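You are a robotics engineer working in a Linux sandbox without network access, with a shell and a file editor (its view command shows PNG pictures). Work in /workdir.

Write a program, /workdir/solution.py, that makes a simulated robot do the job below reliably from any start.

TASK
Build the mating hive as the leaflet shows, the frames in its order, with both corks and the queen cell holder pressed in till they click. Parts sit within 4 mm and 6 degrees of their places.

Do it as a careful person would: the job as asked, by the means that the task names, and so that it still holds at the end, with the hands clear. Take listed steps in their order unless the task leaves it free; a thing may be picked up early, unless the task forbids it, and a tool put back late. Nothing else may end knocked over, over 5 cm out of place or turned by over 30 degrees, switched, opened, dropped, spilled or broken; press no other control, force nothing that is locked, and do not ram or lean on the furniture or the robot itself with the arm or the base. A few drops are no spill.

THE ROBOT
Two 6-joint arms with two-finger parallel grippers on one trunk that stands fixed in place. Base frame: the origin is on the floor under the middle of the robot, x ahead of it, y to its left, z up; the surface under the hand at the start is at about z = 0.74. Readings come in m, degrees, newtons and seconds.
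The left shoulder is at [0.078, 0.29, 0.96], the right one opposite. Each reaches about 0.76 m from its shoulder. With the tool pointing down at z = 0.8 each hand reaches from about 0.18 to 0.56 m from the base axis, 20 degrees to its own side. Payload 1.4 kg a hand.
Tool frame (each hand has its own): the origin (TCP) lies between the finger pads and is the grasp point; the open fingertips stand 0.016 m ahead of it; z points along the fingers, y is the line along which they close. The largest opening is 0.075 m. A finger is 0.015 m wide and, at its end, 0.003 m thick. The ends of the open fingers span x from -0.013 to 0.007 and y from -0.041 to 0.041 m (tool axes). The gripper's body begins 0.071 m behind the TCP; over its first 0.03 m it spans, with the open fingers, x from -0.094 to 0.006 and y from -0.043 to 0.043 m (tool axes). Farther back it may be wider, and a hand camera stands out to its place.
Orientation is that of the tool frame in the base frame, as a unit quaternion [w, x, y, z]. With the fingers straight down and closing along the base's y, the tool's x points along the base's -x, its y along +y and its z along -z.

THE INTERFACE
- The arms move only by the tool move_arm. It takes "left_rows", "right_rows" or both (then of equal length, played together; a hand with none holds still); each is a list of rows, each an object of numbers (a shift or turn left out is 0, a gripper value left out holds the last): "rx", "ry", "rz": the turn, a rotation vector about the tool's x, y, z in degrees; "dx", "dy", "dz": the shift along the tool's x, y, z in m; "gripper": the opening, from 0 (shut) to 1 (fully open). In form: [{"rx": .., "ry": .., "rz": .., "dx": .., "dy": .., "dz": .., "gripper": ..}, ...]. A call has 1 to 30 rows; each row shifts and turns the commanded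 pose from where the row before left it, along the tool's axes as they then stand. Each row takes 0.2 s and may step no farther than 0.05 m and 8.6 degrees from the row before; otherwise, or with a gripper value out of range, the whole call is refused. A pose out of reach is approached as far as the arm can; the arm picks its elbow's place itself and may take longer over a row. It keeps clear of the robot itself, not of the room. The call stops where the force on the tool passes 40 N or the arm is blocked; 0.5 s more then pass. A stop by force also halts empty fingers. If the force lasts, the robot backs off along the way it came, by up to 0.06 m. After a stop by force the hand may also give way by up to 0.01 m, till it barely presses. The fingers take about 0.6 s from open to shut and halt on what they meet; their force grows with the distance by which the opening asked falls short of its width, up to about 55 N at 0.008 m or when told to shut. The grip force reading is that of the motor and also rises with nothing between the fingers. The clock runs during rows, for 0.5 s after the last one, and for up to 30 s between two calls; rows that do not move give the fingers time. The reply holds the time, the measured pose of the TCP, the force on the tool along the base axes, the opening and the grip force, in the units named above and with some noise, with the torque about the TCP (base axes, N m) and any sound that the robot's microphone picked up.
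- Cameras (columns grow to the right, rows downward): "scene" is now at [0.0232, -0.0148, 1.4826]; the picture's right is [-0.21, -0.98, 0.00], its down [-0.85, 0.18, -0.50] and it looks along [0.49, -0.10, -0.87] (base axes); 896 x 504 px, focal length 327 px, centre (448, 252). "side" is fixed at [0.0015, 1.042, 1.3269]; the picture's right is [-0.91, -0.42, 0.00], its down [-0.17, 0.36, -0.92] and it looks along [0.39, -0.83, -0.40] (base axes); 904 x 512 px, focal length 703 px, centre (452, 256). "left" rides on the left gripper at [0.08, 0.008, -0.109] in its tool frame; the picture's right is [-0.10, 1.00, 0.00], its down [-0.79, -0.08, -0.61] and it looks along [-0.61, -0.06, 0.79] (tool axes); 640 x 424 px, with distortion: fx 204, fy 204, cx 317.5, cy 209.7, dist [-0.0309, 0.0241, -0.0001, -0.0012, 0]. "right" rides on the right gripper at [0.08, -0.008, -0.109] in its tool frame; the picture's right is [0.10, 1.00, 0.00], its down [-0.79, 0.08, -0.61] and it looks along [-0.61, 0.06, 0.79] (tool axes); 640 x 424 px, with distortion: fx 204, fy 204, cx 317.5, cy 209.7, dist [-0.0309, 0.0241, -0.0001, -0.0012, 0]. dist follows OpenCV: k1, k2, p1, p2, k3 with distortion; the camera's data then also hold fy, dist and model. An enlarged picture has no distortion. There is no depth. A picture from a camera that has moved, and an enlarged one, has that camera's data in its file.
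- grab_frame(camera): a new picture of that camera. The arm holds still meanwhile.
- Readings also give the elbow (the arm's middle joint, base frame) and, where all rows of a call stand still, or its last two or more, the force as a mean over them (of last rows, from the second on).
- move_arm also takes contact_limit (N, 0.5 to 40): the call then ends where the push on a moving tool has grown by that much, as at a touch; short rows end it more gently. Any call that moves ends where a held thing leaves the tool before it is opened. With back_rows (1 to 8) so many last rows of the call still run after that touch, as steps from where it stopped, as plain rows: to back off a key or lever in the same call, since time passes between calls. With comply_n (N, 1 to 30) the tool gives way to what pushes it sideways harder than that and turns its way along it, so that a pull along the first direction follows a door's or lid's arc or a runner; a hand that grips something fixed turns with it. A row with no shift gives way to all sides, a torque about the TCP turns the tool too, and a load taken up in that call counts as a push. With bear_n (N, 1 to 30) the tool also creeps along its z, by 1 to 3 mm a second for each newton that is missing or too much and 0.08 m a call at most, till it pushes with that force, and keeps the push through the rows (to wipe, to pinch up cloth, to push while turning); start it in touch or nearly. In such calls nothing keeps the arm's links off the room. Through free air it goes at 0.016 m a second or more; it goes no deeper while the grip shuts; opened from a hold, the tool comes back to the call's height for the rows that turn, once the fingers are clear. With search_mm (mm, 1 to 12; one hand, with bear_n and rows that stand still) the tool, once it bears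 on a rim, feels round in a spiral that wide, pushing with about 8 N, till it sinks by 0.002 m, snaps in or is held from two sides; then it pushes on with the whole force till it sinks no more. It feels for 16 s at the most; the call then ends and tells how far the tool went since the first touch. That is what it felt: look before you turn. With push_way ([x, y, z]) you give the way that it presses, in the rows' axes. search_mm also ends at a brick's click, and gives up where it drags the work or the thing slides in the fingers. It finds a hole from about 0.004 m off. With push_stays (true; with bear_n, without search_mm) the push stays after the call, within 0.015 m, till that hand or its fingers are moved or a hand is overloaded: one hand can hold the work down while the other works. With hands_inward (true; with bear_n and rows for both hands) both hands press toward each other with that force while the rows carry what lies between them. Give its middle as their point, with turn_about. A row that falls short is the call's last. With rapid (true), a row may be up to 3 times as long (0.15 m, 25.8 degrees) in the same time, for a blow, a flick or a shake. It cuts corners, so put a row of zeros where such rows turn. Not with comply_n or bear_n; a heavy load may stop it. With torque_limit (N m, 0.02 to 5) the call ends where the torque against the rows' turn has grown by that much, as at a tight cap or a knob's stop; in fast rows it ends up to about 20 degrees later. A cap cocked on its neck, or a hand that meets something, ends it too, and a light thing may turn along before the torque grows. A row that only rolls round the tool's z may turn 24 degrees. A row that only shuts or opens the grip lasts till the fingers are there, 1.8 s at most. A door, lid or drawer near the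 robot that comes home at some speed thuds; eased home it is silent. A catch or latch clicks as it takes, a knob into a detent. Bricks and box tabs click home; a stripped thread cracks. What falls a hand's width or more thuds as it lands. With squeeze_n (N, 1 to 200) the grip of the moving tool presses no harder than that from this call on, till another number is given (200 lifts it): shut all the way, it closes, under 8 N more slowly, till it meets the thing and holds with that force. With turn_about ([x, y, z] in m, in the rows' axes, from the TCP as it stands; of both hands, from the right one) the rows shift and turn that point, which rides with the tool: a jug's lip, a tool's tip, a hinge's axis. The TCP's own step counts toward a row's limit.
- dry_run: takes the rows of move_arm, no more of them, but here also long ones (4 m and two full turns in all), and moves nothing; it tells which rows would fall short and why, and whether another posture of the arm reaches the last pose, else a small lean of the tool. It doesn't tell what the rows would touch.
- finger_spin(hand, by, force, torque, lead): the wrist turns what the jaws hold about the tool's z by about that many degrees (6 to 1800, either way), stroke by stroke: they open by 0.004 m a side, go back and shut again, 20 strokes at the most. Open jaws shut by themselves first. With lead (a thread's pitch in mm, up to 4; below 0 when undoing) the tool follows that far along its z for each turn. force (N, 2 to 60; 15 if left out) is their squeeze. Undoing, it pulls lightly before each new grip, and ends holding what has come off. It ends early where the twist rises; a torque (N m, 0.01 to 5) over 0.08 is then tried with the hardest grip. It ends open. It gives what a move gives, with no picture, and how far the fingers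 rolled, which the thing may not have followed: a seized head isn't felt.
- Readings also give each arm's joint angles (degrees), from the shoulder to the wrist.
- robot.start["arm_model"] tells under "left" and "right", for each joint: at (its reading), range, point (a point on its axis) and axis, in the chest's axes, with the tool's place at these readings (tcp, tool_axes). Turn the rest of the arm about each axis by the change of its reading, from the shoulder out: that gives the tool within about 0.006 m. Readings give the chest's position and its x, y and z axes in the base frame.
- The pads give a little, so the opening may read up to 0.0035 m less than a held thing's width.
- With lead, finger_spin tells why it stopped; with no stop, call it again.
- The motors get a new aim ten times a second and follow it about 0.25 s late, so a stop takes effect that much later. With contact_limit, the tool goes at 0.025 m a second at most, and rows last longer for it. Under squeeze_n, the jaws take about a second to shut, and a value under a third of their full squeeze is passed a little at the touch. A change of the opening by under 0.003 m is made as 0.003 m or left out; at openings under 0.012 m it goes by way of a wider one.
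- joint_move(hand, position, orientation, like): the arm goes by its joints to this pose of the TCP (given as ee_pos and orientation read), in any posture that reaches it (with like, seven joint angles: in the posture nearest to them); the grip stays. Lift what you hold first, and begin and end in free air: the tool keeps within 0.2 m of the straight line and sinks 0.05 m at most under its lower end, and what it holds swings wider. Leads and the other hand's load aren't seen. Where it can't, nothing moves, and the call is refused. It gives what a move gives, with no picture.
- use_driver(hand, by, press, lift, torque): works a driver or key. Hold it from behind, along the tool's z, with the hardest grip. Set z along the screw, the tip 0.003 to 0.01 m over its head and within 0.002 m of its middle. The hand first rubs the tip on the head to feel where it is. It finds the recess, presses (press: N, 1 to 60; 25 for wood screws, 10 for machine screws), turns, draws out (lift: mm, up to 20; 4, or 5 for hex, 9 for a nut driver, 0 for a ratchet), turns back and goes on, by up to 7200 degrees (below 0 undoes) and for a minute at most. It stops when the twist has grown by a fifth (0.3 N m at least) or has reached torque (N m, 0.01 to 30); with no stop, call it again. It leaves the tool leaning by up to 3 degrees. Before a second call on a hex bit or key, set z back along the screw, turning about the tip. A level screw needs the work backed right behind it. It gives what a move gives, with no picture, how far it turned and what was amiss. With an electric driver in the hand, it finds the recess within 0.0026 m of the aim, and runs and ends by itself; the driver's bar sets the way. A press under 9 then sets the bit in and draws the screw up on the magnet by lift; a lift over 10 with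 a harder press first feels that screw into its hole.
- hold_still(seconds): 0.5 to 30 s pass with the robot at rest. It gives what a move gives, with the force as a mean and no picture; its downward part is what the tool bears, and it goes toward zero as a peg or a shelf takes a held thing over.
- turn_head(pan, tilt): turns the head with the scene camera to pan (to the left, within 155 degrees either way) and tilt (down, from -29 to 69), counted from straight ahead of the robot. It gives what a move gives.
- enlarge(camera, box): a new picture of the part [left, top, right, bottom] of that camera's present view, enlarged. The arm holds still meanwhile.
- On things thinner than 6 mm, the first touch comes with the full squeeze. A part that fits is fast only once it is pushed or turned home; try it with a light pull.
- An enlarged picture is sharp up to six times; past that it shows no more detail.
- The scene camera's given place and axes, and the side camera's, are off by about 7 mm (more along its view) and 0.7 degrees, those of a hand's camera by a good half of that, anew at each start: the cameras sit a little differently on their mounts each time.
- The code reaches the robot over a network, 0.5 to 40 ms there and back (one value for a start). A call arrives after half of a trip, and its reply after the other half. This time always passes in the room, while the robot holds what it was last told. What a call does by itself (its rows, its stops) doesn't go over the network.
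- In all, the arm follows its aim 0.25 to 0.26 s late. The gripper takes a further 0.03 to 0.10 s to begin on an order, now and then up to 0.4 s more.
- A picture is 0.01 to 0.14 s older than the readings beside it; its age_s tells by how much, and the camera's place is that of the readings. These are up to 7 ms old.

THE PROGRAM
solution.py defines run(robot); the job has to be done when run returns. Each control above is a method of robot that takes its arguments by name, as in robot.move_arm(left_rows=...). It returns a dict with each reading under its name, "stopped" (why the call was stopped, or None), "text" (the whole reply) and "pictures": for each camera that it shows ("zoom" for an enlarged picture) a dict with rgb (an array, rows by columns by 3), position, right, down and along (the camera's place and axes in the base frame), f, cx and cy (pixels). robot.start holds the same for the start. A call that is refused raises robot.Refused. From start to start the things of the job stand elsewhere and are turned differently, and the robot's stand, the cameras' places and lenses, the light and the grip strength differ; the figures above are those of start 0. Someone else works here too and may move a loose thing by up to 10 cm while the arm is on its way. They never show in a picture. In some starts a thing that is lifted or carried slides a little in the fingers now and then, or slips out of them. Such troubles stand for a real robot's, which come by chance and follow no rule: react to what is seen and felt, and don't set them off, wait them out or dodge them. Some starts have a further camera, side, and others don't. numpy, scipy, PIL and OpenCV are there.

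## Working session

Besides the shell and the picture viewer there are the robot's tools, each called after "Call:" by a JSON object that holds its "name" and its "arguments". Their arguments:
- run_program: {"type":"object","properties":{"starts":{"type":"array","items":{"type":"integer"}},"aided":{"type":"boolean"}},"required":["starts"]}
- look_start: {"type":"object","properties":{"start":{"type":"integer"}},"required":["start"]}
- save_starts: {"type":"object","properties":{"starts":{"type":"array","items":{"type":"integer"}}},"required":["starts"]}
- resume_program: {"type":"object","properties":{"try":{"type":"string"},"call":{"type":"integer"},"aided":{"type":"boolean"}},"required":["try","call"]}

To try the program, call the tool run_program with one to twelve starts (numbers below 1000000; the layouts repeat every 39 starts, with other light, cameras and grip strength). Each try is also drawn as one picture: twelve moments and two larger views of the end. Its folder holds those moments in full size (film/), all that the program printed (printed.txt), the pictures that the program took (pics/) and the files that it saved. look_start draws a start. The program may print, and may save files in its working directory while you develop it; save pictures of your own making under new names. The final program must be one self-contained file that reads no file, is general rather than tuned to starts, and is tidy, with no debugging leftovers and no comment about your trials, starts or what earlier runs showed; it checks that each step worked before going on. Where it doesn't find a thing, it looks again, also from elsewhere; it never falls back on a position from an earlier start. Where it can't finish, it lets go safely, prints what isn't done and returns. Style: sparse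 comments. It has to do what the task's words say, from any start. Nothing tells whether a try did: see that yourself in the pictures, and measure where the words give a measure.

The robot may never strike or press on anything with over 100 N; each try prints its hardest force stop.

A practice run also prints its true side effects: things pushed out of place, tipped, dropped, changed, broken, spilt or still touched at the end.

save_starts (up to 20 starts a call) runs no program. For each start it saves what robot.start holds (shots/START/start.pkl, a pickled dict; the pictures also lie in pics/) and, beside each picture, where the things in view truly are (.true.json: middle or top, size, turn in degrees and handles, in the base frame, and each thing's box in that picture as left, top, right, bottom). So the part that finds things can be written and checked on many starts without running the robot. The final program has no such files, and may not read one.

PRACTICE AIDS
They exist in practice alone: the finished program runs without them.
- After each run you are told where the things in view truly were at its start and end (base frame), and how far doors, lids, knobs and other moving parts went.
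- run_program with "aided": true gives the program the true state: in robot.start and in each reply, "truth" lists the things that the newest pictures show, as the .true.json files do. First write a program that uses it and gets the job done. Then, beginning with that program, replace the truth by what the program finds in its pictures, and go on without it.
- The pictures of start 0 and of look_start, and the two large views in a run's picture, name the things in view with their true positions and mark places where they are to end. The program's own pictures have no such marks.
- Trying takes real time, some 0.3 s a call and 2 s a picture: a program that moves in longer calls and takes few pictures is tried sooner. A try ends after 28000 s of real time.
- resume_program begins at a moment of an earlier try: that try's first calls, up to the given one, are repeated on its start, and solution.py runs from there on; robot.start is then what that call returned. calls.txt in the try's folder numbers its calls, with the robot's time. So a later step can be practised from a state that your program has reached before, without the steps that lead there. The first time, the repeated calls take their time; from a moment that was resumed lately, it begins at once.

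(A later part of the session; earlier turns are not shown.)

```bash
cd /workdir; cat src/f_world.py src/g_hand.py
```

```text
# ---------------------------------------------------------------- the job and the things on the table

FRAME_ORDER = ['feeder', 'honey frame', 'dark frame', 'dark frame', 'dark frame', 'honey frame', 'wax frame', 'dummy']
BAR_PAINT = {'feeder': 'green', 'honey frame': 'yellow', 'dark frame': 'red', 'wax frame': 'white', 'dummy': 'blue'}
ENTRANCE, VENT, CROWN = at(125, 0, 24) @ turn(Z, 90), at(-125, 0, 24) @ turn(Z, -90), at(0, 0, 116)

# The leaflet's steps: each part and its place in the hive, whose x points to the landing board.
STEPS = ([('side wall', at(0, 57, 24)), ('side wall', at(0, -57, 24)), ('vent wall', VENT), ('entrance wall', ENTRANCE),
          ('vent slide', VENT @ at(0, -7.2, 0)), ('entrance slide', ENTRANCE @ at(0, -7.2, 0))]
         + [(name, at(28 * k - 98, 0, 36) @ turn(Z, 90)) for k, name in enumerate(FRAME_ORDER)]
         + [('crown board', CROWN), ('cork', CROWN @ at(-84, 0, 0.2)), ('cork', CROWN @ at(84, 0, 0.2)),
            ('holder', CROWN @ at(0, 0, 6)), ('roof', at(0, 0, 118))])

# How far above its place a part is clear of what guides it (mm), and the turns that leave it the same.
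DEPTH = {'side wall': 104, 'vent wall': 104, 'entrance wall': 104, 'vent slide': 36, 'entrance slide': 36, 'crown board': 12,
         'cork': 6, 'holder': 23, 'roof': 25, **dict.fromkeys(BAR_PAINT, 80)}
GATE = {'holder': 6, 'roof': 10, **dict.fromkeys(BAR_PAINT, 12)}
PRESSED, ROUND = ('cork', 'holder'), ('cork', 'holder', 'crown board')
PARENT = {'vent slide': 'vent wall', 'entrance slide': 'entrance wall', 'cork': 'crown board', 'holder': 'crown board'}
TURNS = {'side wall': 2, 'crown board': 2, 'roof': 2, 'cork': 12, 'holder': 12, **dict.fromkeys(BAR_PAINT, 2)}


def alike(name, T):
    n = TURNS.get(name, 1)
    return [T @ turn(Z, 360 * k / n) for k in range(n)]


def landings(name, T):
    """The poses in which a part may be let go at its place. The roof may be set on one eave first, where the arm is too short."""
    tilts = [at(0, 68 * s, 10) @ turn(X, -s * a) @ at(0, -68 * s, -10) for a in (3, 6, 9) for s in BOTH if name == 'roof']
    return [S @ tilt for S in alike(name, T) for tilt in [np.eye(4)] + tilts]


def way_in(name):
    return [Z * (DEPTH[name] + 8) * s * MM for s in ((0.5, 1) if DEPTH[name] > 30 else (1,))]


def way_out(thing):
    lift = 84 if thing.base and thing.base.name == 'rack' else 30
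    return way_in(thing.name) if thing.base and thing.base.name == 'hive' else [Z * lift * MM]


def slack(thing):
    """The ways in which a thing may be off from where it is thought to be."""
    if thing.base is not None:
        play = {'stand': ((2.5, 0.6, 0.1), (1.2, 0.1, 0.4)), 'rack': ((1.5, 2, 0.2), (1.5, 0.1, 1))}
        return leeway(*play.get(thing.base.name, ((0.6, 0.6, 0.2 if thing.home else 2), (0.4, 0.4, 0.3))), thing.T)
    if thing.name not in DEPTH:
        return leeway((2.5, 2.5, 0.2), (0.03, 0.03, 0.7))
    level = thing.T[2, 2] > 0.999 and thing.sure
    return leeway((3, 3, 0.3), (0.2, 0.2, 1.5)) if level else leeway((3, 3, 1.5), (4, 4, 4))


RACK_SLOTS = [at(0, 36 * k - 126, 12) for k in range(8)]
STAND_SLOTS = [('side wall', at(0, 50, 8)), ('side wall', at(0, 98, 8)), ('entrance wall', at(62, 0, 8)), ('vent wall', at(-62, 0, 8))]
ANY_FRAME = frame_shape('any', [block(102, 15, (68, 80), 'any'), block(88, 14, (0, 68), 'comb')])
TOP_BAR = {name: frame_shape(paint, [block(102, 20 if name == 'feeder' else 15, (68, 80), paint)]) for name, paint in BAR_PAINT.items()}
WALL = Shape([block((0, 1000), (-300, 0), (1690, 1700), 'black')])
PLATFORM = Shape([block((-150, 164), 910, (800, 857), 'grey')])

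FLAT = [Y, -Y]
SLIDE_RESTS = [(0, 1, .4), (0, 1, -.1), -Y, X, -X, (.8, .6, .2), (-.8, .6, .2)]
RESTS = {'entrance slide': SLIDE_RESTS, 'vent slide': SLIDE_RESTS, 'holder': [(1, 0, .2)], 'cork': [Z, X]}


def rests(name, fallen=False):
    """The ways in which a thing may lie on the table."""
    ups = RESTS.get(name, [Z])
    if fallen and ('wall' in name or name in BAR_PAINT):
        ups = [Z] + FLAT
    if fallen and name == 'holder':
        ups = ups + [-Z]
    return [[Thing(name, SHAPES[name], lying(SHAPES[name], up))] for up in ups]


def filled(name, content):
    return [[Thing(name, SHAPES[name], np.eye(4))] + [Thing(n, SHAPES.get(n, ANY_FRAME), T) for n, T in content]]


def upright(T, z=None):
    return pose((T[0, 3], T[1, 3], T[2, 3] if z is None else z), turn(Z, yaw_of(T)))


def grounded(view, T):
    """The pose moved along the line of sight till it stands on the table."""
    eye = view.T[:3, 3]
    return pose(eye + (T[:3, 3] - eye) * (TABLE_Z - eye[2]) / (T[2, 3] - eye[2]), upright(T))


class World:
    """What is known of the things on the table."""

    def __init__(self):
        self.things, self.site, self.platform = [], None, Thing('platform', PLATFORM, np.eye(4))
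        self.level, self.table = np.eye(4), np.zeros((0, 2))

    def __getitem__(self, name):
        return next((t for t in self.things if t.name == name), None)

    def known(self, but=()):
        return [t for t in self.things if t.T is not None and t not in but]

    def place(self, local):
        """Where a place in the hive will be once the hive stands at its site."""
        return (self['hive'].T if self.site is None else self.site) @ local

    def room(self, but=(), step=None):
        """The room as it is, or as it will be when the step with that part's name begins."""
        things = self.known(but)
        if step is not None:
            done = list(itertools.takewhile(lambda s: s[0] != step, STEPS))
            done.append(('hive', np.eye(4)))
            things = [t for t in things if t.name not in dict(done)] + [Thing(n, SHAPES[n], self.place(T)) for n, T in done]
        edge = min([-0.7] + [t.corners[:, 1].min() for t in self.known()]) - 0.02
        return Room(things + [Thing('wall', WALL, pose(Y * edge))], self.platform.T)

    def top(self):
        """The sides of the part of the table that has been seen, bare or with things on it."""
        self.table = np.vstack([self.table] + [t.corners[:, :2] for t in self.known() if t.centre[2] < 0.82 and t.sure])
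        hull = ConvexHull(self.table)
        self.table = self.table[hull.vertices]
        return hull.equations

    def family(self, thing):
        base = thing.base or thing
        return [base] + [t for t in self.known() if t.base is base]

    def add(self, things):
        for t in things[1:]:
            t.base = things[0]
        things[0].stood = things[0].T
        self.things += things

    def survey(self, view):
        """Finds the big things in a picture of the whole table and levels the camera by them."""
        colours = Colours(view, [self.platform])
        facing = lambda x: np.sin(x[:, 2]) < -0.85
        for groups, allowed, least in ((rests('roof'), anywhere, 0.6), (rests('crown board'), anywhere, 0.6), (rests('hive'), anywhere, 0.6),
                                       (filled('stand', STAND_SLOTS), anywhere, 0.65), (rests('leaflet'), facing, 0.3),
                                       (filled('rack', [('', T) for T in RACK_SLOTS]), anywhere, 0.5)):
            if self[groups[0][0].name] is None:
                merit, things = find(colours, groups, self.known() + [self.platform], allowed, good=least + 0.4)
                if merit > least:
                    self.add(self.read_rack(colours, things[0]) if things[0].name == 'rack' else things)
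            colours.cover(self.known())
        bases = [t for t in self.known() if t.base is None]
        for base in bases:
            self.move(base, grounded(view, base.T))
        for wide, slack in ((True, 3), (False, 3), (False, 2)):
            unknowns = [Unknown([view], view.T[:3, 3], leeway((0, 0, 7), (0.5, 0.5, 0)))]
            unknowns += [Unknown(self.family(b), b.centre, leeway((slack, slack, 0), (0, 0, 0.5))) for b in bases]
            fit([view], [t for t in self.known() if t.name != 'leaflet'], [self.platform], unknowns, 120, wide)
        for base in bases:
            base.stood = base.T
        self.level = inv(view.told) @ view.T
        fit([view], [self.platform], self.known(), [Unknown([self.platform], PLATFORM.high * (1, 0, 1), leeway((6.5, 0, 0), (0, 0, 0.7)))])
        if abs(self.platform.T[0, 3]) > 0.014:
            self.platform.T = np.eye(4)
        grid = np.stack(np.meshgrid(np.arange(0.16, 0.8, 0.005), np.arange(-0.76, 0.5, 0.005), [TABLE_Z]), -1)[:, :, 0]
        wood = ndimage.median_filter((colours.like(0) * colours.open).ravel()[colours.index(grid)], 5) > 0.25
        ours = np.all(grid[..., :2] @ self.top()[:, :2].T + self.top()[:, 2] < 0, -1)
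        table = ndimage.binary_propagation(ours, mask=ours | ndimage.binary_opening(wood | ours, np.ones((7, 7))))
        self.table = np.vstack([self.table, grid[ndimage.binary_erosion(table, np.ones((3, 3)), 4), :2]])

    def review(self, view):
        """Checks the known things against a new picture of the whole table, and finds again what has moved."""
        def fits(kin, ways):
            before = [t.T for t in kin]
            shares = fit([view], kin, self.known(kin) + [self.platform], [Unknown(kin, kin[0].centre, ways)], 200, tries=2)
            good = merit_of(shares) > 0.55 or sum(n for _, n in shares.values()) < 20 and kin[0].sure
            if not good or gap(before[0], kin[0].T)[0] < 3 * MM:
                for t, T in zip(kin, before):
                    t.T = T
            return good

        things = [t for t in self.known() if t.name != 'leaflet']
        fit([view], things, [self.platform], [Unknown([view], view.T[:3, 3], leeway(2, 0.15))], 120)
        for base in [t for t in things if t.base is None]:
            kin = self.family(base)
            if not fits(kin, leeway((4, 4, 0), (0, 0, 2))):
                if base.name in DEPTH:
                    self.things.remove(base)
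                else:
                    self.trace(view, base, [self.platform])
        for part in [t for t in self.known() if t.base is not None and not t.sure]:
            part.sure = fits([part], leeway((2, 1, 1), (1, 1, 1), part.T))
            if not part.sure:
                self.things.remove(part)
        self.search(view, fallen=True)

    def trace(self, view, base, hiders):
        """Looks for a thing, with all that it holds, near where it was."""
        kin = self.family(base)
        origin, hiders = inv(upright(base.T, TABLE_Z)), self.known(kin) + hiders
        merit, found = find(Colours(view, hiders), [[Thing(t.name, t.shape, origin @ t.T) for t in kin]], hiders, around(base.centre, 0.15))
        if merit > 0.6:
            self.move(base, grounded(view, found[0].T))
            base.stood = base.T if gap(base.T, base.stood)[0] > 0.052 else base.stood
        return merit > 0.6

    def move(self, base, T):
        M = T @ np.linalg.inv(base.T)
        for t in self.family(base):
            t.T = M @ t.T

    @staticmethod
    def read_rack(colours, rack):
        """Tells the frames in the rack by the paint of their top bars, and which slots are empty."""
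        like = np.zeros((len(RACK_SLOTS), len(FRAME_ORDER)))
        for k, slot in enumerate(RACK_SLOTS):
            bar = colours.index(carry(rack.T @ slot, [(x * MM, 0, 0.08) for x in range(-48, 49, 2)]))
            like[k] = [np.percentile(colours.like(PAINTS.index(BAR_PAINT[name])).ravel()[bar], 70) for name in FRAME_ORDER]
        things = [rack]
        for k, n in zip(*linear_sum_assignment(-np.log(like + 0.003))):
            frame = Thing(FRAME_ORDER[n], SHAPES[FRAME_ORDER[n]], rack.T @ RACK_SLOTS[k])
            bar = Thing('bar', TOP_BAR[frame.name], frame.T)
            if merit_of(fit([colours.view], [bar], [rack], [Unknown([bar], bar.centre, leeway((1.5, 1.5, 0), (0, 0, 1)))], 200)) > 0.25:
                things.append(frame)
        return things

    def missing(self):
        names = [name for name, _ in STEPS] + ['tray']
        for t in self.known():
            if t.name in names:
                names.remove(t.name)
        return names

    def search(self, view, hiders=(), fallen=False, least=0.5):
        """Looks in a picture for the loose parts that aren't known yet, and takes the plainest first."""
        hiders = [self.platform] + list(hiders)
        colours = Colours(view, self.known() + hiders)
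        found = {}
        while self.missing():
            for name in self.missing():
                if name not in found:
                    lean = 10 if 'slide' in name else 0.5 if name == 'tray' else 4 if name in PRESSED or fallen else 0.5
                    found[name] = find(colours, rests(name, fallen), self.known() + hiders, anywhere, lean)
            merit, things = found.pop(max(self.missing(), key=lambda n: found[n][0]))
            if merit < least:
                break
            thing = things[0]
            thing.sure, thing.T = merit > 0.72, Room(self.known()).settled(thing, view.T[:3, 3])
            self.add(things)
            colours.cover(things)
            found = {n: f for n, f in found.items() if f[1] is None
                     or np.linalg.norm(f[1][0].centre - thing.centre) > thing.shape.radius + f[1][0].shape.radius}

    def nooks(self, eye):
        """Spots on the table where a part may lie, those that can't be seen from eye first."""
        spots = np.array(list(itertools.product(np.arange(0.15, 0.76, 0.016), np.arange(-0.8, 0.5, 0.016), [TABLE_Z + 0.008])))
        top, room = self.top(), self.room()
        spots = spots[np.all(spots[:, :2] @ top[:, :2].T + top[:, 2] < 0.06, 1) & room.over(spots[:, None], 1)]
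        return spots, np.where(room.shows(eye, spots + 0.006 * unit(eye - spots.mean(0)) * (-1, -1, 0)), 0.02, 1)


# ---------------------------------------------------------------- the gripper and the room that it moves in

def blade(rings, s):
    """A finger, from rings of (z, x of its back, thickness)."""
    return Shape([Solid([(x, s * (y + 0.25), z) for z, back, thick in pair for x in (back, 6) for y in (0, thick)], 'black')
                  for pair in zip(rings, rings[1:])])


FINGER_FACE = {s: blade(((15.6, -5.7, 2.45), (0, -19.6, 5.3), (-11.5, -26.1, 7.4), (-30, -38.7, 15.2), (-50, -60, 23.5)), s) for s in BOTH}
FINGER = {s: blade(((16, -6, 2.6), (-11.5, -33, 7.6), (-28, -51, 15), (-48, -93, 24), (-71, -95, 28)), s) for s in BOTH}
PALM = Shape([block((-95, 7), 90, (-101, -68), 'black'), peg(-44, 0, ((60, -166), (60, -101)), 'black')])
LENS = Shape([block((-15, 60), 24, (-136, -118), 'black'), block((60, 96), 44, (-142, -104), 'black')])


def gripper(T, width, fingers=FINGER):
    return [Thing('finger', fingers[s], T @ pose(Y * s * width / 2)) for s in BOTH] + [Thing('palm', PALM, T)]


def dots(shape, least, growth):
    """Points on a shape's surface, the farther from the origin the sparser, and their spacing."""
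    rng = np.random.default_rng(0)
    pts = [shape.corners, shape.pts]
    for s in shape.hard:
        inner = np.sum(s.corners[rng.integers(len(s.corners), size=(3000, 3))] * rng.dirichlet(np.ones(3), 3000)[..., None], 1)
        pts.append(inner[s.depth(inner) > -1e-4])
    pts = np.vstack(pts)
    pace = least * MM + growth * np.linalg.norm(pts, axis=1)
    free, keep = np.ones(len(pts), bool), []
    while free.any():
        keep.append(free.argmax())
        free &= np.linalg.norm(pts - pts[keep[-1]], axis=1) > pace[keep[-1]]
    return pts[keep], pace[keep]


class Hull:
    """Points on the gripper, which follow its opening."""

    def __init__(self, least, growth):
        finger, rest = dots(FINGER[1], least, growth), dots(Shape(PALM.hard + LENS.hard), least, growth)
        self.pts = np.vstack([finger[0], finger[0] * (1, -1, 1), rest[0]])
        self.size = np.concatenate([finger[1], finger[1], rest[1]])
        self.side = np.repeat([0.5, -0.5, 0], [len(finger[0]), len(finger[0]), len(rest[0])])

    def at(self, T, width):
        T = np.asarray(T)
        local = self.pts + (np.broadcast_to(width, len(T))[:, None] * self.side)[..., None] * Y
        return local @ T[:, :3, :3].transpose(0, 2, 1) + T[:, None, :3, 3]


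FINE, COARSE = Hull(4, 0.14), Hull(7, 0.26)


def placed(Ts, pts):
    return pts @ Ts[:, :3, :3].transpose(0, 2, 1) + Ts[:, None, :3, 3]


def eyes_of(Ts):
    return placed(Ts, np.array([[0.08, 0, -0.109]]))[:, 0]


def limbs(p):
    """Middles of balls of 5 cm radius round the arm's links, from the foot to the wrist."""
    steps = [(1, 2, s) for s in np.linspace(0, 1, 6)] + [(2, 3, s) for s in np.linspace(0.2, 1, 5)] + [(3, 4, 0.9)]
    return np.stack([p[:, 0] - 0.05 * Z] + [p[:, a] * (1 - s) + p[:, b] * s for a, b, s in steps], 1)


def balls(chain, q, width, load=np.zeros((0, 3))):
    """The whole arm and its load as balls: middles (n by k by 3) and radii."""
    T, points = chain.forward(q)
    return np.hstack([limbs(points), COARSE.at(T, width), placed(T, load)]), np.r_[np.full(13, 0.05), 0.45 * COARSE.size, np.full(len(load), 0.004)]


def apart(a, ra, b, rb):
    """The least gap between two sets of balls, for each of n cases."""
    a, b = a.astype(np.float32), b.astype(np.float32)
    square = np.sum(a * a, -1)[..., None] + np.sum(b * b, -1)[..., None, :] - 2 * a @ np.swapaxes(b, -1, -2)
    return (np.sqrt(np.maximum(square, 0)) - np.add.outer(ra, rb).astype(np.float32)).min((-1, -2))


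MAST = np.array([(-0.01, 0, z) for z in np.arange(0.85, 1.5, 0.05)]), np.full(13, 0.05)


class Room:
    """The robot's platform, and the height of what stands on the table, also grown by some margins, in a grid of millimetres."""

    LOW, CELLS = np.array([0.1, -0.95]), np.array([850, 1550])
    MARGINS = (1, 4, 10, 22, 46)
    GRADES = ((0, 1), (1, 2), (2, 2), (3, 3))

    def __init__(self, things, platform=at(-500)):
        self.platform = platform
        height = np.full(self.CELLS, 0, np.uint16)
        for thing in things:
            for solid in thing.shape.hard:
                corners = carry(thing.T, solid.corners)
                (a, b), (c, d) = self.cell(corners.min(0)), self.cell(corners.max(0)) + 1
                n = solid.planes[:, :3] @ thing.T[:3, :3].T
                x, y = (np.arange(a, c) * MM + self.LOW[0])[:, None], np.arange(b, d) * MM + self.LOW[1]
                top, bottom = np.full((c - a, d - b), corners[:, 2].max()), np.full((c - a, d - b), -1.0)
                for (nx, ny, nz), e in zip(n, solid.planes[:, 3] - n @ thing.T[:3, 3]):
                    z = -(nx * x + ny * y + e) / (nz if abs(nz) > 1e-6 else 1e-6)
                    top, bottom = (np.minimum(top, z), bottom) if nz > -1e-6 else (top, np.maximum(bottom, z))
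                height[a:c, b:d] = np.maximum(height[a:c, b:d], np.where(top >= bottom, (top - TABLE_Z).clip(0) * 1e4, 0))
        self.height = height
        self.maps = np.array([cv2.dilate(height, np.ones((2 * round(0.85 * r) + 1,) * 2)) + 10 * r for r in self.MARGINS])

    def cell(self, p):
        return ((p[..., :2] - self.LOW) / MM + 0.5).astype(np.int32).clip(0, self.CELLS - 1)

    def ahead(self, pts):
        """How far points are in front of the platform."""
        front = self.platform[:3, 0]
        return pts @ front - (self.platform[:3, 3] @ front + PLATFORM.high[0])

    def over(self, pts, margin):
        """Whether all points of each set are clear, by the margin with that index."""
        c, z = self.cell(pts), pts[..., 2]
        beside = np.maximum(self.ahead(pts), np.maximum(z - PLATFORM.high[2], PLATFORM.low[2] - z)) > np.take(self.MARGINS, margin) * MM
        return np.all(beside & ((z - TABLE_Z) * 1e4 > self.maps[margin, c[..., 0], c[..., 1]]), -1)

    def bare(self, pts):
        c = self.cell(pts)
        return np.all((self.maps[2, c[..., 0], c[..., 1]] == 10 * self.MARGINS[2]) & (self.ahead(pts) > 0.03), -1)

    def shows(self, eyes, spots):
        """Whether the lines of sight from eyes to spots are free."""
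        way = eyes - spots
        way = way * np.minimum(1, 0.16 / way[..., 2:].clip(MM))
        return self.over((spots + 3 * MM * Z)[..., None, :] + way[..., None, :] * np.linspace(0.07, 1, 24)[:, None], 0)

    def settled(self, thing, eye):
        """The thing's lowest pose along the line of sight that is free of the table and of low things."""
        shifts = np.outer(np.arange(-15, 16) * MM, unit(eye - thing.centre))
        pts = carry(thing.T, thing.shape.pts) + shifts[:, None]
        ground = np.min([self.height[tuple(self.cell(pts + d).T)].T for d in 2 * MM * np.array([X, -X, Y, -Y])], 0) * 1e-4
        free = np.all(pts[..., 2] > TABLE_Z - 0.4 * MM + np.where(ground < 0.035, ground, 0), 1)
        return shifted(thing.T, shifts[free.argmax()]) if free.any() else thing.T

    def clear(self, chain, q, width, grade, load=None):
        """Whether the arm, and points that it carries, are clear of the things and the robot at joint angles q."""
        width, grade = np.broadcast_to(width, len(q)), np.broadcast_to(grade, len(q))
        if len(q) > 500:
            return np.concatenate([self.clear(chain, *[a[k:k + 500] for a in (q, width, grade)], load) for k in range(0, len(q), 500)])
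        T, points = chain.forward(q)
        arm, grades = limbs(points), np.array(self.GRADES)[grade]
        good = self.over(FINE.at(T, width), grades[:, (FINE.pts[:, 2] < -0.008).astype(int)]) & self.over(arm[:, 5:], 4)
        if load is not None:
            good &= self.over(placed(T, load), grades[:, :1])
        i = np.flatnonzero(good)
        hull = COARSE.at(T[i], width[i])
        if load is not None:
            hull = np.hstack([hull, placed(T[i], load)])
        size = np.full(hull.shape[1], 0.012)
        good[i] = ((apart(hull, size, arm[i, :8], np.full(8, 0.05)) > 0) & (apart(hull, size, *MAST) > 0.01)
                   & (apart(arm[i, 4:], np.full(9, 0.05), *MAST) > 0))
        return good
```

```bash
cd /workdir; cat src/h_plan.py
```

```text
# ---------------------------------------------------------------- grips and plans

def round_spots(z, width):
    return [((0, 0, z), (np.cos(a), np.sin(a), 0), width, 8, 0) for a in np.arange(6) * np.pi / 6]


def frame_spots(body):
    return ([((x, 0, z), Y, body, 4.5, abs(x) / 60 + (z - 74) / 6) for x in range(-42, 43, 14) for z in (74, 77.5)]
            + [((56 * s, 0, 74), axis, width, 4.5, 2.5) for s in BOTH for axis, width in ((Y, 10), (Z, 12))])


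def end_spots(*across):
    return ([((x, 0, 82), Y, 10, 7, abs(x) / 40) for x in (-32, -16, 0, 16, 32)]
            + [((37 * s, 0, z), Y, 10, 7, 1) for s in BOTH for z in (12, 50)] + [((0, -11.5, z), X, 48, 5, 2) for z in (18, 30)]
            + [((x * s, 0, z), X, width, 7, 2) for s in BOTH for x, z, width in across])


SLIDE_SPOTS = ([((0, -11, 54), X, 13.8, 6, 0), ((0, -11, 54), Z, 16, 6, 0.3), ((0, 0, 31), Z, 62, 5, 1.5)]
               + [((0, 0, z), X, 36, 7, 0.8) for z in (12, 26, 40, 54)]
               + [((x, 0, z), Y, 3, 7, 0.3) for x, z in ((0, 9), (9, 12), (-9, 12), (10, 30), (-10, 30))])

# Where a part can be pinched: the point, the line of closing, the width, the room left beside each finger and a cost.
SPOTS = {
    'side wall': ([((28 * k, 0, 83), Y, 10, 7, abs(k) * 0.5) for k in range(-3, 4)]
                  + [((28 * k, 0, z), X, 16.4, 3.3, 1.5 + abs(k) * 0.4 + (z - 85) / 3) for k in range(-3, 4) for z in (85, 86.5, 88)]
                  + [((103 * s, 0, 50), Y, 10, 7, 2) for s in BOTH] + [((x, 0, 11), Y, 10, 7, 1) for x in (-50, 0, 50)]),
    'entrance wall': end_spots((30.25, 4, 34.5)), 'vent wall': end_spots((29.25, 27, 36.5)),
    'entrance slide': SLIDE_SPOTS, 'vent slide': SLIDE_SPOTS, 'feeder': frame_spots(20),
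    **dict.fromkeys(('honey frame', 'dark frame', 'wax frame', 'dummy'), frame_spots(15)),
    'crown board': [((42 * s, 0, 22), (np.cos(a), np.sin(a), 0), 18, 8, 2 * np.sin(a) ** 2) for s in BOTH for a in np.arange(6) * np.pi / 6],
    'cork': round_spots(14, 24) + [((0, 0, 10.4), Z, 20.8, 8, 1)], 'holder': round_spots(8.5, 21.6),
    'roof': [((x, 0, 62), Y, 20, 9, abs(x) / 30) for x in range(-60, 61, 20)],
}
# Where a thing can be pinched only to drag it.
HANDLES = {'roof': [((x * s, 0, 62), Y, 20, 9, 0) for x in (100, 135) for s in BOTH],
           'hive': [((123 * s, 55 * t, z), X, 26, 9, z / 30) for s in BOTH for t in BOTH for z in (65, 90, 114)],
           'rack': [((57 * s, 36 * k, 75), X, 10, 7, 0) for s in BOTH for k in (-3.9, -3, -1, 1, 3, 3.9)],
           'stand': [((70 * s, y, 22), Y, 23.6, 7, 0) for s in BOTH for y in (50, 98)],
           'tray': [((x, 0, 22), Y, width, 7, 0) for x, width in ((-92.5, 44), (40.5, 18), (94.5, 18))]}
WEIGHT = {'side wall': 1.0, 'entrance wall': 0.5, 'vent wall': 0.5, 'crown board': 0.9, 'roof': 2.0, **dict.fromkeys(BAR_PAINT, 0.4)}
SMALL = ('entrance slide', 'vent slide', 'cork', 'holder')
STAND_OFF = 35


class Holds:
    """Ways to hold a part: tool poses in its frame, widths, openings that clear it, costs, and the poses before the fingers shut."""

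    def __init__(self, G, width, opening, cost, A=None):
        self.G, self.width, self.opening, self.cost = np.asarray(G), np.asarray(width), np.asarray(opening), np.asarray(cost, float)
        self.A = self.G if A is None else np.asarray(A)

    def __len__(self):
        return len(self.cost)

    def __getitem__(self, i):
        return Holds(self.G[i], self.width[i], self.opening[i], self.cost[i], self.A[i])

    def askew(self):
        return Holds(self.A, self.width, self.opening, self.cost)

    def plus(self, cost):
        """Those that stay possible with an added cost, the cheapest first."""
        total = self.cost + cost
        return Holds(self.G, self.width, self.opening, total, self.A)[np.argsort(total)[:np.isfinite(total).sum()]]


def squared(name, G, hold):
    """The tool's pose G in a part's frame, once the fingers have centred the part and turned it square to them."""
    y = unit(G[:3, 1] * (1, 1, 0)) if name in ROUND and abs(hold.G[2, 1]) < 0.5 else hold.G[:3, 1]
    return tool_pose(G[:3, 3] + y * ((hold.G[:3, 3] - G[:3, 3]) @ y), G[:3, 2] - y * (G[:3, 2] @ y), y)


def pinch(point, axis):
    return tool_pose(np.array(point) * MM, -Z if axis[2] == 0 else Y, np.array(axis))


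@functools.cache
def grips(name, dragging=False):
    shape, rows = SHAPES[name], []
    for point, axis, width, room, cost in SPOTS.get(name, []) + HANDLES.get(name, []) * dragging:
        first = pinch(point, axis)
        manners = [(4, room, 0), (8.5, room, 0.4), (12, room, 0.7)] + [(13.5, 3.5, 2)] * (name in SMALL)
        for flip, angle, (depth, room, fine) in itertools.product((0, 180), range(0, 360, 15), manners):
            rows.append((first @ turn(Y, angle) @ turn(Z, flip) @ at(0, 0, -depth), width * MM, (width + 2 * room) * MM, cost + fine))
    holds = Holds(*zip(*rows))
    pts = np.hstack([FINE.at(holds.G, holds.width + 3 * MM), FINE.at(holds.G, holds.opening), FINE.at(holds.G @ at(0, 0, -15), holds.opening)])
    near = np.all((pts > shape.low - MM) & (pts < shape.high + MM), -1)
    hit = np.zeros(near.shape, bool)
    hit[near] = np.min([s.depth(pts[near]) for s in shape.hard], 0) < 0.9 * MM
    return holds[~hit.any(1)]


@functools.cache
def rough_grips(name, count=16000):
    """The grips, and others that are askew to the part, so that it turns as the fingers shut."""
    rng, pts, true = np.random.default_rng(0), SHAPES[name].pts, grips(name)
    rows = list(zip(true.G, true.width, true.opening, true.cost, true.G))
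    if name not in SMALL:
        for (G, width, opening, cost, _), lean in itertools.product(list(rows), (-7, -3.5, 3.5, 7)):
            rows.append((G, width, opening + 2 * MM, cost + abs(lean) / 3, G @ at(0, 0, 4) @ turn(X, lean) @ at(0, 0, -4)))
    for k in rng.integers(len(SPOTS[name]), size=count * (name in SMALL)):
        point, axis, width, _, cost = SPOTS[name][k]
        angle, twist, lean, depth = rng.uniform((0, -45, -25, 4), (360, 45, 25, 13))
        G = pinch(point, axis) @ turn(Y, angle) @ turn(Z, twist + 180 * rng.integers(2)) @ turn(X, lean) @ at(0, 0, -depth)
        x, y, z = carry(inv(G), pts).T / MM
        within = (z < 18) & (x < 8) & (x > z - 25)
        y, skew = y[within], np.hypot(twist, lean)
        if len(y) and np.ptp(y) < min(width + 3 + 0.6 * skew, 63) and not (name == 'holder' and pts[within, 2].min() < -9 * MM):
            G = G @ at(0, (y.min() + y.max()) / 2)
            rows.append((G, width * MM, min(np.ptp(y) + 13, 75) * MM, cost + 1 + (skew / 22) ** 2 + depth / 10, G))
    return Holds(*zip(*rows))


@functools.cache
def pushes(name):
    """Poses of the shut fingers with their tips on the top of a part."""
    return Holds(*zip(*[(pose(Z * SHAPES[name].high[2], turn(Z, yaw) @ turn(Y, 180 + lean)) @ at(0, 0, -16), 0, 0, abs(lean) / 5)
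                        for yaw in range(0, 360, 15) for lean in (-30, -20, -10, 0, 10, 20, 30)]))


@functools.cache
def outline(name):
    return dots(SHAPES[name], 12, 0)[0]


@functools.cache
def stations():
    """Poses in mid air at which a part may pass from hand to hand."""
    rng = np.random.default_rng(0)
    n = 3000
    S = np.tile(np.eye(4), (n, 1, 1))
    lean = Rotation.from_rotvec(rng.standard_normal((n, 3)) * rng.choice([0.15, 0.5, 2], (n, 1)))
    S[:, :3, :3] = (lean * Rotation.from_rotvec(np.outer(rng.uniform(0, 2 * np.pi, n), Z))).as_matrix()
    S[:, :3, 3] = rng.uniform((0.28, -0.12, 0.92), (0.48, 0.12, 1.08), (n, 3))
    return S


class Plan:
    """The next thing to do with a part: the hold to take on it, and then where to bring it."""

    def __init__(self, cost=np.inf, chain=None, hold=None, kind=None, S=None, taker=None, take=None, end=None):
        self.cost, self.chain, self.hold, self.kind, self.S, self.taker, self.take = cost, chain, hold, kind, S, taker, take
        self.end, self.then = end, None


def cheapest(plans):
    return min(plans, key=lambda p: p.cost, default=Plan())


def some_of(holds, count):
    """A mixed choice of the better holds."""
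    return holds[np.argsort(holds.cost + RNG.uniform(0, 2, len(holds)))[:count]]


class Planner:
    """Finds a way to bring a part to one of its places, directly, from hand to hand or by way of the table."""

    def __init__(self, chains, room, name, places, way_in, top):
        self.chains, self.room, self.name, self.places, self.way_in, self.top = chains, room, name, np.array(places), way_in, top

    def strain(self, chain, holds, S, way):
        """The joints along a way and at the stand-off, and the cost of reach and weight, for pairs of holds and poses."""
        T = S @ holds.G
        Ts = np.stack([T, T @ at(0, 0, -STAND_OFF / 2), T @ at(0, 0, -STAND_OFF)] + [pose(d) @ T for d in way], 1)
        q, room = chain.solve(Ts)
        q, room = q.reshape(len(T), -1, 6), room.reshape(len(T), -1).min(1)
        lever = (S[:, :3, :3] @ (SHAPES[self.name].centre - holds.G[:, :3, 3])[..., None])[..., 0]
        twist = np.abs(np.sum(np.cross(lever, Z) * T[:, :3, 1], 1)) * WEIGHT.get(self.name, 0)
        cost = 0.25 * (16 - room).clip(0) ** 2 / 12 + twist / 0.03 + 1.2 * (1 + T[:, 2, 2])
        return q, np.where((room > 3) & (np.abs(q - q[:, :1]).max((1, 2)) < 60), cost, np.inf)

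    def rate(self, chain, holds, poses, way):
        """The cost of each hold (rows) on the part at each pose (columns)."""
        i, j = np.indices((len(holds), len(poses))).reshape(2, -1)
        if not len(i):
            return np.zeros((len(holds), len(poses)))
        q, cost = self.strain(chain, holds[i], poses[j], way)
        for grade, fine in ((0, np.inf), (1, 1.0)):
            left = np.flatnonzero(np.isfinite(cost))
            for k in range(q.shape[1]):
                good = self.room.clear(chain, q[left, k], (holds.opening if k < 3 else holds.width)[i[left]], grade)
                cost[left[~good]] += fine
                left = left[good]
        left = np.flatnonzero(np.isfinite(cost))
        T = poses[j[left]] @ holds.G[i[left]]
        eyes = eyes_of(T @ at(0, 0, -STAND_OFF))
        cost[left] += 2.0 * ~self.room.shows(eyes, T[:, :3, 3]) + 8.0 * (eyes[:, 2] < T[:, 2, 3] + 0.01)
        return cost.reshape(len(holds), -1)

    def placing(self, chain, holds):
        return self.rate(chain, holds, self.places, self.way_in) + 24 * np.linalg.norm(self.places[:, 2, :2], axis=1)

    def direct(self, chain, holds):
        if not len(holds):
            return Plan()
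        cost = holds.cost[:, None] + self.placing(chain, holds)
        i, j = np.unravel_index(cost.argmin(), cost.shape)
        return Plan(cost[i, j], chain, holds[i], 'place', self.places[j])

    def hand_over(self, giver, gives, taker, takes, enough=5):
        marks = np.array([(0, 0, 5), (-44, 0, -100), (-44, 0, -140), (75, 0, -120), (-45, 0, -50)]) * MM, np.array([7, 48, 34, 24, 26]) * MM
        gives, takes = some_of(gives, 500), some_of(takes, 800)
        i, j = np.nonzero(apart(placed(gives.G, marks[0])[:, None], marks[1], placed(takes.G, marks[0])[None], marks[1]) > 0)
        plans = []
        for k in np.argsort(gives.cost[i] + takes.cost[j])[:1500]:
            give, take = gives[i[k]], takes[j[k]]
            for hull, share in ((COARSE, 0.15), (FINE, 0.3)):
                a, b = [hull.at([h.G, h.G @ at(0, 0, -22)], h.opening).reshape(-1, 3) for h in (give, take)]
                spare = apart(a, np.tile(share * hull.size, 2), b, np.tile(share * hull.size, 2)) / MM
                if spare < 2:
                    break
            else:
                plans.append(self.meet(giver, give, taker, take))
                plans[-1].cost += max(0, 10 - spare) / 4
                if sum(np.isfinite(p.cost) for p in plans) >= enough or len(plans) > 10 * enough:
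                    break
        return cheapest(plans)

    def meet(self, giver, give, taker, take):
        S = stations() @ pose(-SHAPES[self.name].centre)
        qs, cost = [], 4 + give.cost + take.cost + (1 - S[:, 2, 2]) * WEIGHT.get(self.name, 0)
        for chain, hold in ((giver, give), (taker, take)):
            q, c = self.strain(chain, hold[None], S, ())
            qs.append(q)
            cost = cost + 0.5 * c
        k = np.argsort(cost)[:30]
        k = k[np.isfinite(cost[k])]
        for chain, hold, q in zip((giver, taker), (give, take), qs):
            k = k[self.room.clear(chain, q[k, 0], hold.opening, 3, carry(inv(hold.G), outline(self.name)))]
            k = k[self.room.clear(chain, q[k, 2], hold.opening, 3)]
        if len(k):
            (a, ra), (b, rb) = balls(giver, qs[0][k, 0], give.opening), balls(taker, qs[1][k, 0], take.opening)
            k = k[np.minimum(apart(a[:, :13], ra[:13], b, rb), apart(a, ra, b[:, :13], rb[:13])) > 0.03]
        return Plan(cost[k[0]], giver, give, 'hand over', S[k[0]], taker, take) if len(k) else Plan()

    def by_table(self, starts, ends, rest, later=None):
        """A spot to set the part down at, from which it is easily taken with one of the end holds, also in a later room."""
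        taker, up = later or self, [0.03 * Z]
        S = np.array([pose((*RNG.uniform((0.245, -0.55), (0.55, 0.45)), TABLE_Z), turn(Z, RNG.uniform(0, 360))) @ rest for _ in range(5000)])
        for some in (outline(self.name)[::10], outline(self.name)):
            pts = placed(S, some)
            S = S[self.room.bare(pts) & taker.room.bare(pts) & np.all(pts[..., :2] @ self.top[:, :2].T + self.top[:, 2] < 0, (1, 2))]
        S = S[np.argsort(np.abs(S[:, 1, 3] + 0.05) + RNG.uniform(0, 0.5, len(S)))[:400]]
        starts, ends = [{c: some_of(h, n) for c, h in some.items()} for some, n in ((starts, 30), (ends, 250 if later else 40))]
        before = {c: h.cost[:, None] + self.rate(c, h, S, up) for c, h in starts.items()}
        usable = np.flatnonzero(np.any([np.isfinite(cost).any(0) for cost in before.values()], 0))[:120]
        ease = np.zeros((2, len(S)))
        ease[:, usable] = [np.exp(-h.cost[:, None] - taker.rate(c, h, S[usable], up)).sum(0) for c, h in ends.items()]
        after = -np.log(ease + 0.01).sum(0) if later else 1 - np.log(ease.sum(0) + 1e-99)
        after[ease.sum(0) == 0] = np.inf
        plans = []
        for chain, cost in before.items():
            if cost.size:
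                i, j = np.unravel_index((cost + after).argmin(), cost.shape)
                plans.append(Plan(5 + 2 * ('wall' in self.name) + cost[i, j] + after[j], chain, starts[chain][i], 'set down', S[j]))
        return cheapest(plans)

    def aside(self, starts, T, later):
        """A plan to set the part down, as it lies at T, where it is easy to take."""
        rest = lying(SHAPES[self.name], T[2, :3])
        ends = later.ends() if self.name in PRESSED else dict.fromkeys(self.chains, grips(self.name))
        return self.by_table(starts, {c: h[h.G[:, :3, 2] @ rest[2, :3] < -0.4] for c, h in ends.items()}, rest, later)

    def ends(self):
        every = grips(self.name)
        return {c: every.plus(self.placing(c, every).min(1)) for c in self.chains}

    def picks(self, T, way_out, every=None):
        every = every or grips(self.name)
        return {c: every.plus(self.rate(c, every.askew(), T[None], way_out)[:, 0]) for c in self.chains}

    def hardship(self, poses, holds=None):
        """How hard the part is to take at each pose, with any hold or with those listed by arm; beyond reach it keeps rising."""
        if holds is None:
            every = grips(self.name, True)
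            every = every[every.G[:, :3, 2] @ poses[0, 2, :3] < -0.3]
            holds = dict.fromkeys(self.chains, every[np.random.default_rng(0).permutation(len(every))[:250]])
        holds = {c: h for c, h in holds.items() if len(h)}
        spare = np.max([[c.solve(S @ h.G)[1].max() for S in poses] for c, h in holds.items()], 0)
        far = 120 * (np.min([np.linalg.norm(poses[:, :3, 3] - arm_base(c.hand), axis=1) for c in holds], 0) - 0.55).clip(0)
        cost = 30 - spare.clip(max=15) / 4
        best = np.argsort(cost + far, kind='stable')[:120]
        for c, h in holds.items():
            cost[best] = np.minimum(cost[best], (h.cost[:, None] + self.rate(c, h, poses[best], [0.03 * Z])).min(0))
        return cost + far

    def plan(self, starts):
        """The best plan that begins with one of these holds, listed by arm."""
        best = cheapest(self.direct(c, h[:150]) for c, h in starts.items())
        least = min((h.cost[0] for h in starts.values() if len(h)), default=np.inf)
        if best.cost <= least + 5:
            return best
        every, ends = grips(self.name), self.ends()
        other = dict(zip(self.chains, self.chains[::-1]))
        plans = [best]
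        if 'slide' not in self.name:
            plans += [self.by_table(starts, ends, group[0].T) for group in rests(self.name)]
        if self.name not in PRESSED + ('roof',) and (self.name != 'crown board' or not np.isfinite(cheapest(plans).cost)):
            plans += [self.hand_over(c, h, other[c], ends[other[c]]) for c, h in starts.items()]
        if self.name != 'roof' and not np.isfinite(cheapest(plans).cost):
            for c, holds in starts.items():
                plans += self.there_and_back(c, holds, other[c], every, ends[c])
        best = cheapest(plans)
        last = best.then or best
        if last.kind == 'hand over':
            last.then = self.direct(last.taker, last.take[None])
        return best

    def there_and_back(self, chain, holds, helper, every, ends):
        plans = []
        order = np.argsort(every.cost + RNG.uniform(0, 1.5, len(every)))
        for k in order[:60 if len(holds) and len(ends) else 0]:
            first = self.hand_over(chain, holds[:40], helper, every[[k]], 1)
            if np.isfinite(first.cost):
                first.then = self.hand_over(helper, every[[k]], chain, ends[:60], 1)
                first.cost += first.then.cost
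                plans += [first] * int(np.isfinite(first.cost))
            if len(plans) > 3:
                break
        return plans


class Slider(Planner):
    """Finds a way to drag or push a thing over the table."""

    def __init__(self, chains, world, thing):
        super().__init__(chains, world.room([thing]), thing.name, [], [], world.top())
        self.thing, self.whole = thing, world.room()

    def moved(self, shifts, angles):
        S = np.tile(self.thing.T, (len(angles), 1, 1))
        R, centre = Rotation.from_rotvec(np.outer(angles, Z)).as_matrix(), self.thing.centre
        S[:, :3, :3], S[:, :3, 3] = R @ S[0, :3, :3], centre + shifts + R @ (S[0, :3, 3] - centre)
        return S

    def risk(self, S):
        """The cost of running the thing into others or near the table's edge."""
        pts = placed(S, outline(self.name))
        height = self.room.height[tuple(self.room.cell(pts).T)].T
        crowded = np.mean((height > 0) - 0.8 * (height > 5000) + (self.room.ahead(pts) < 0.01), 1)
        over = np.max(S[:, :2, 3] @ self.top[:, :2].T + self.top[:, 2], 1) + 0.3 * self.thing.shape.radius
        return 60 * crowded + 200 * over.clip(0)

    def drag(self, chain, judge):
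        holds = some_of(self.picks(self.thing.T, [], rough_grips(self.name, 80000) if self.name in SMALL else grips(self.name, True))[chain], 16)
        if not len(holds):
            return Plan()
        shifts = RNG.normal(0, 0.035, (900, 3)) * RNG.choice([1, 2], (900, 1)) * (1, 1, 0) - 0.03 * X
        angles = RNG.normal(0, 1, 900) * RNG.choice([0, 0.06, 0.35], 900)
        S, half = self.moved(shifts, angles), self.moved(shifts / 2, angles / 2)
        cost = holds.cost[:, None] + 0.2 * (self.rate(chain, holds, S, []) + self.rate(chain, holds, half, []))
        total = 0.2 * cost.min(0) + np.maximum(self.risk(S), self.risk(half)) + 10 * np.linalg.norm(shifts, axis=1) + np.abs(angles)
        k = np.flatnonzero(np.isfinite(total))
        total[k] += judge(S[k]) if len(k) else 0
        k = total.argmin()
        hold = holds[cost[:, k].argmin()]
        return Plan(total[k], chain, hold, 'drag', S[k], end=S[k] @ hold.G)

    def push(self, chain, judge, high):
        """A push with the fingertips at some height (mm) over the table."""
        thing, n = self.thing, 1500
        solid = Room([thing]).height > 10 * high
        soft = cv2.GaussianBlur(solid.astype(np.float32), (0, 0), 2 if self.name in SMALL else 6)
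        rim = np.argwhere(~solid & (soft > 0.4))
        rim = rim[np.linalg.norm(rim * MM + Room.LOW - arm_base(chain.hand)[:2], axis=1) < 0.76]
        if not len(rim):
            return Plan()
        rim = RNG.choice(rim, n)
        inward = np.dstack(np.gradient(soft))[tuple(rim.T)] @ (1, 1j)
        inward /= np.abs(inward)
        touch, way = (rim * MM + Room.LOW) @ (1, 1j), inward * np.exp(1j * RNG.uniform(-0.6, 0.6, n))

        # Plane vectors are complex numbers here. The thing slides and turns under a tip that doesn't slip.
        spread, wanted = 0.8 * thing.shape.radius, RNG.uniform(0.015, 0.13, n)
        shift, angle, travel = np.zeros(n, complex), np.zeros(n), np.zeros(n)
        for _ in range(65):
            lever = 1j * (touch - complex(*thing.centre[:2])) * np.exp(1j * angle) / spread
            force = way - lever * (lever * way.conj()).real / (1 + np.abs(lever) ** 2)
            step = 2 * MM * (travel < wanted) * (np.abs(np.angle(force / inward / np.exp(1j * angle))) < 0.6)
            shift, angle, travel = shift + force * step, angle + (lever * force.conj()).real / spread * step, travel + step
        shift, touch, inward, way = [np.column_stack([c.real, c.imag, np.zeros(n)]) for c in (shift, touch, inward, way)]
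        S = self.moved(shift, angle)
        cost = np.where(travel > 0.01, self.risk(S) + 10 * travel + judge(S), np.inf)
        for k in np.argsort(cost)[:np.isfinite(cost).sum()]:
            for spare in np.array((7,) if self.name in SMALL else (7, 12, 17, 24)) * MM:
                d = way[k] * (travel[k] + spare)
                T = self.poke(chain, touch[k] - spare * way[k] + Z * (TABLE_Z + (high + 1) * MM), d)
                if T is not None:
                    return Plan(cost[k], chain, Holds(inv(thing.T) @ T, 0, 0, 0), 'push', S[k], end=shifted(T, d))
        return Plan()

    def poke(self, chain, tip, d):
        """A pose of the shut fingers with their tip at a point, from which they can travel by d."""
        lean = np.cross(unit(tip - arm_base(chain.hand)), Z) * RNG.uniform(-0.3, 1.1, (250, 1)) + RNG.normal(0, 0.3, (250, 3))
        T = np.tile(np.eye(4), (250, 1, 1))
        T[:, :3, :3] = (Rotation.from_rotvec(lean) * Rotation.from_rotvec(np.outer(RNG.uniform(0, 2 * np.pi, 250), Z))).as_matrix() * (-1, 1, -1)
        T[:, :3, 3], back = tip - 0.016 * T[:, :3, 2], -0.01 * unit(d)
        for shift, room, grade in ((0 * d, self.whole, 0), (d, self.room, 0), (d / 2, self.room, 0), (back, self.whole, 0), (back + 0.04 * Z, self.whole, 1)):
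            q, spare = chain.solve(pose(shift) @ T)
            T = T[spare > 4][room.clear(chain, q[spare > 4], 0, grade)]
            if not len(T):
                return None
        return T[T[:, 2, 2].argmin()]

    def best(self, hardship, gain):
        """The best way that makes the thing less hard to deal with, by gain at least."""
        def judge(S):
            hard = hardship(S)
            return np.where(hard < hardship(self.thing.T[None])[0] - gain, hard, np.inf)

        plan = cheapest(self.drag(chain, judge) for chain in self.chains)
        levels = (5,) if self.name in SMALL else (10, 62) if self.name == 'roof' else (10,)
        return plan if np.isfinite(plan.cost) else cheapest(self.push(chain, judge, high) for chain in self.chains for high in levels)
```

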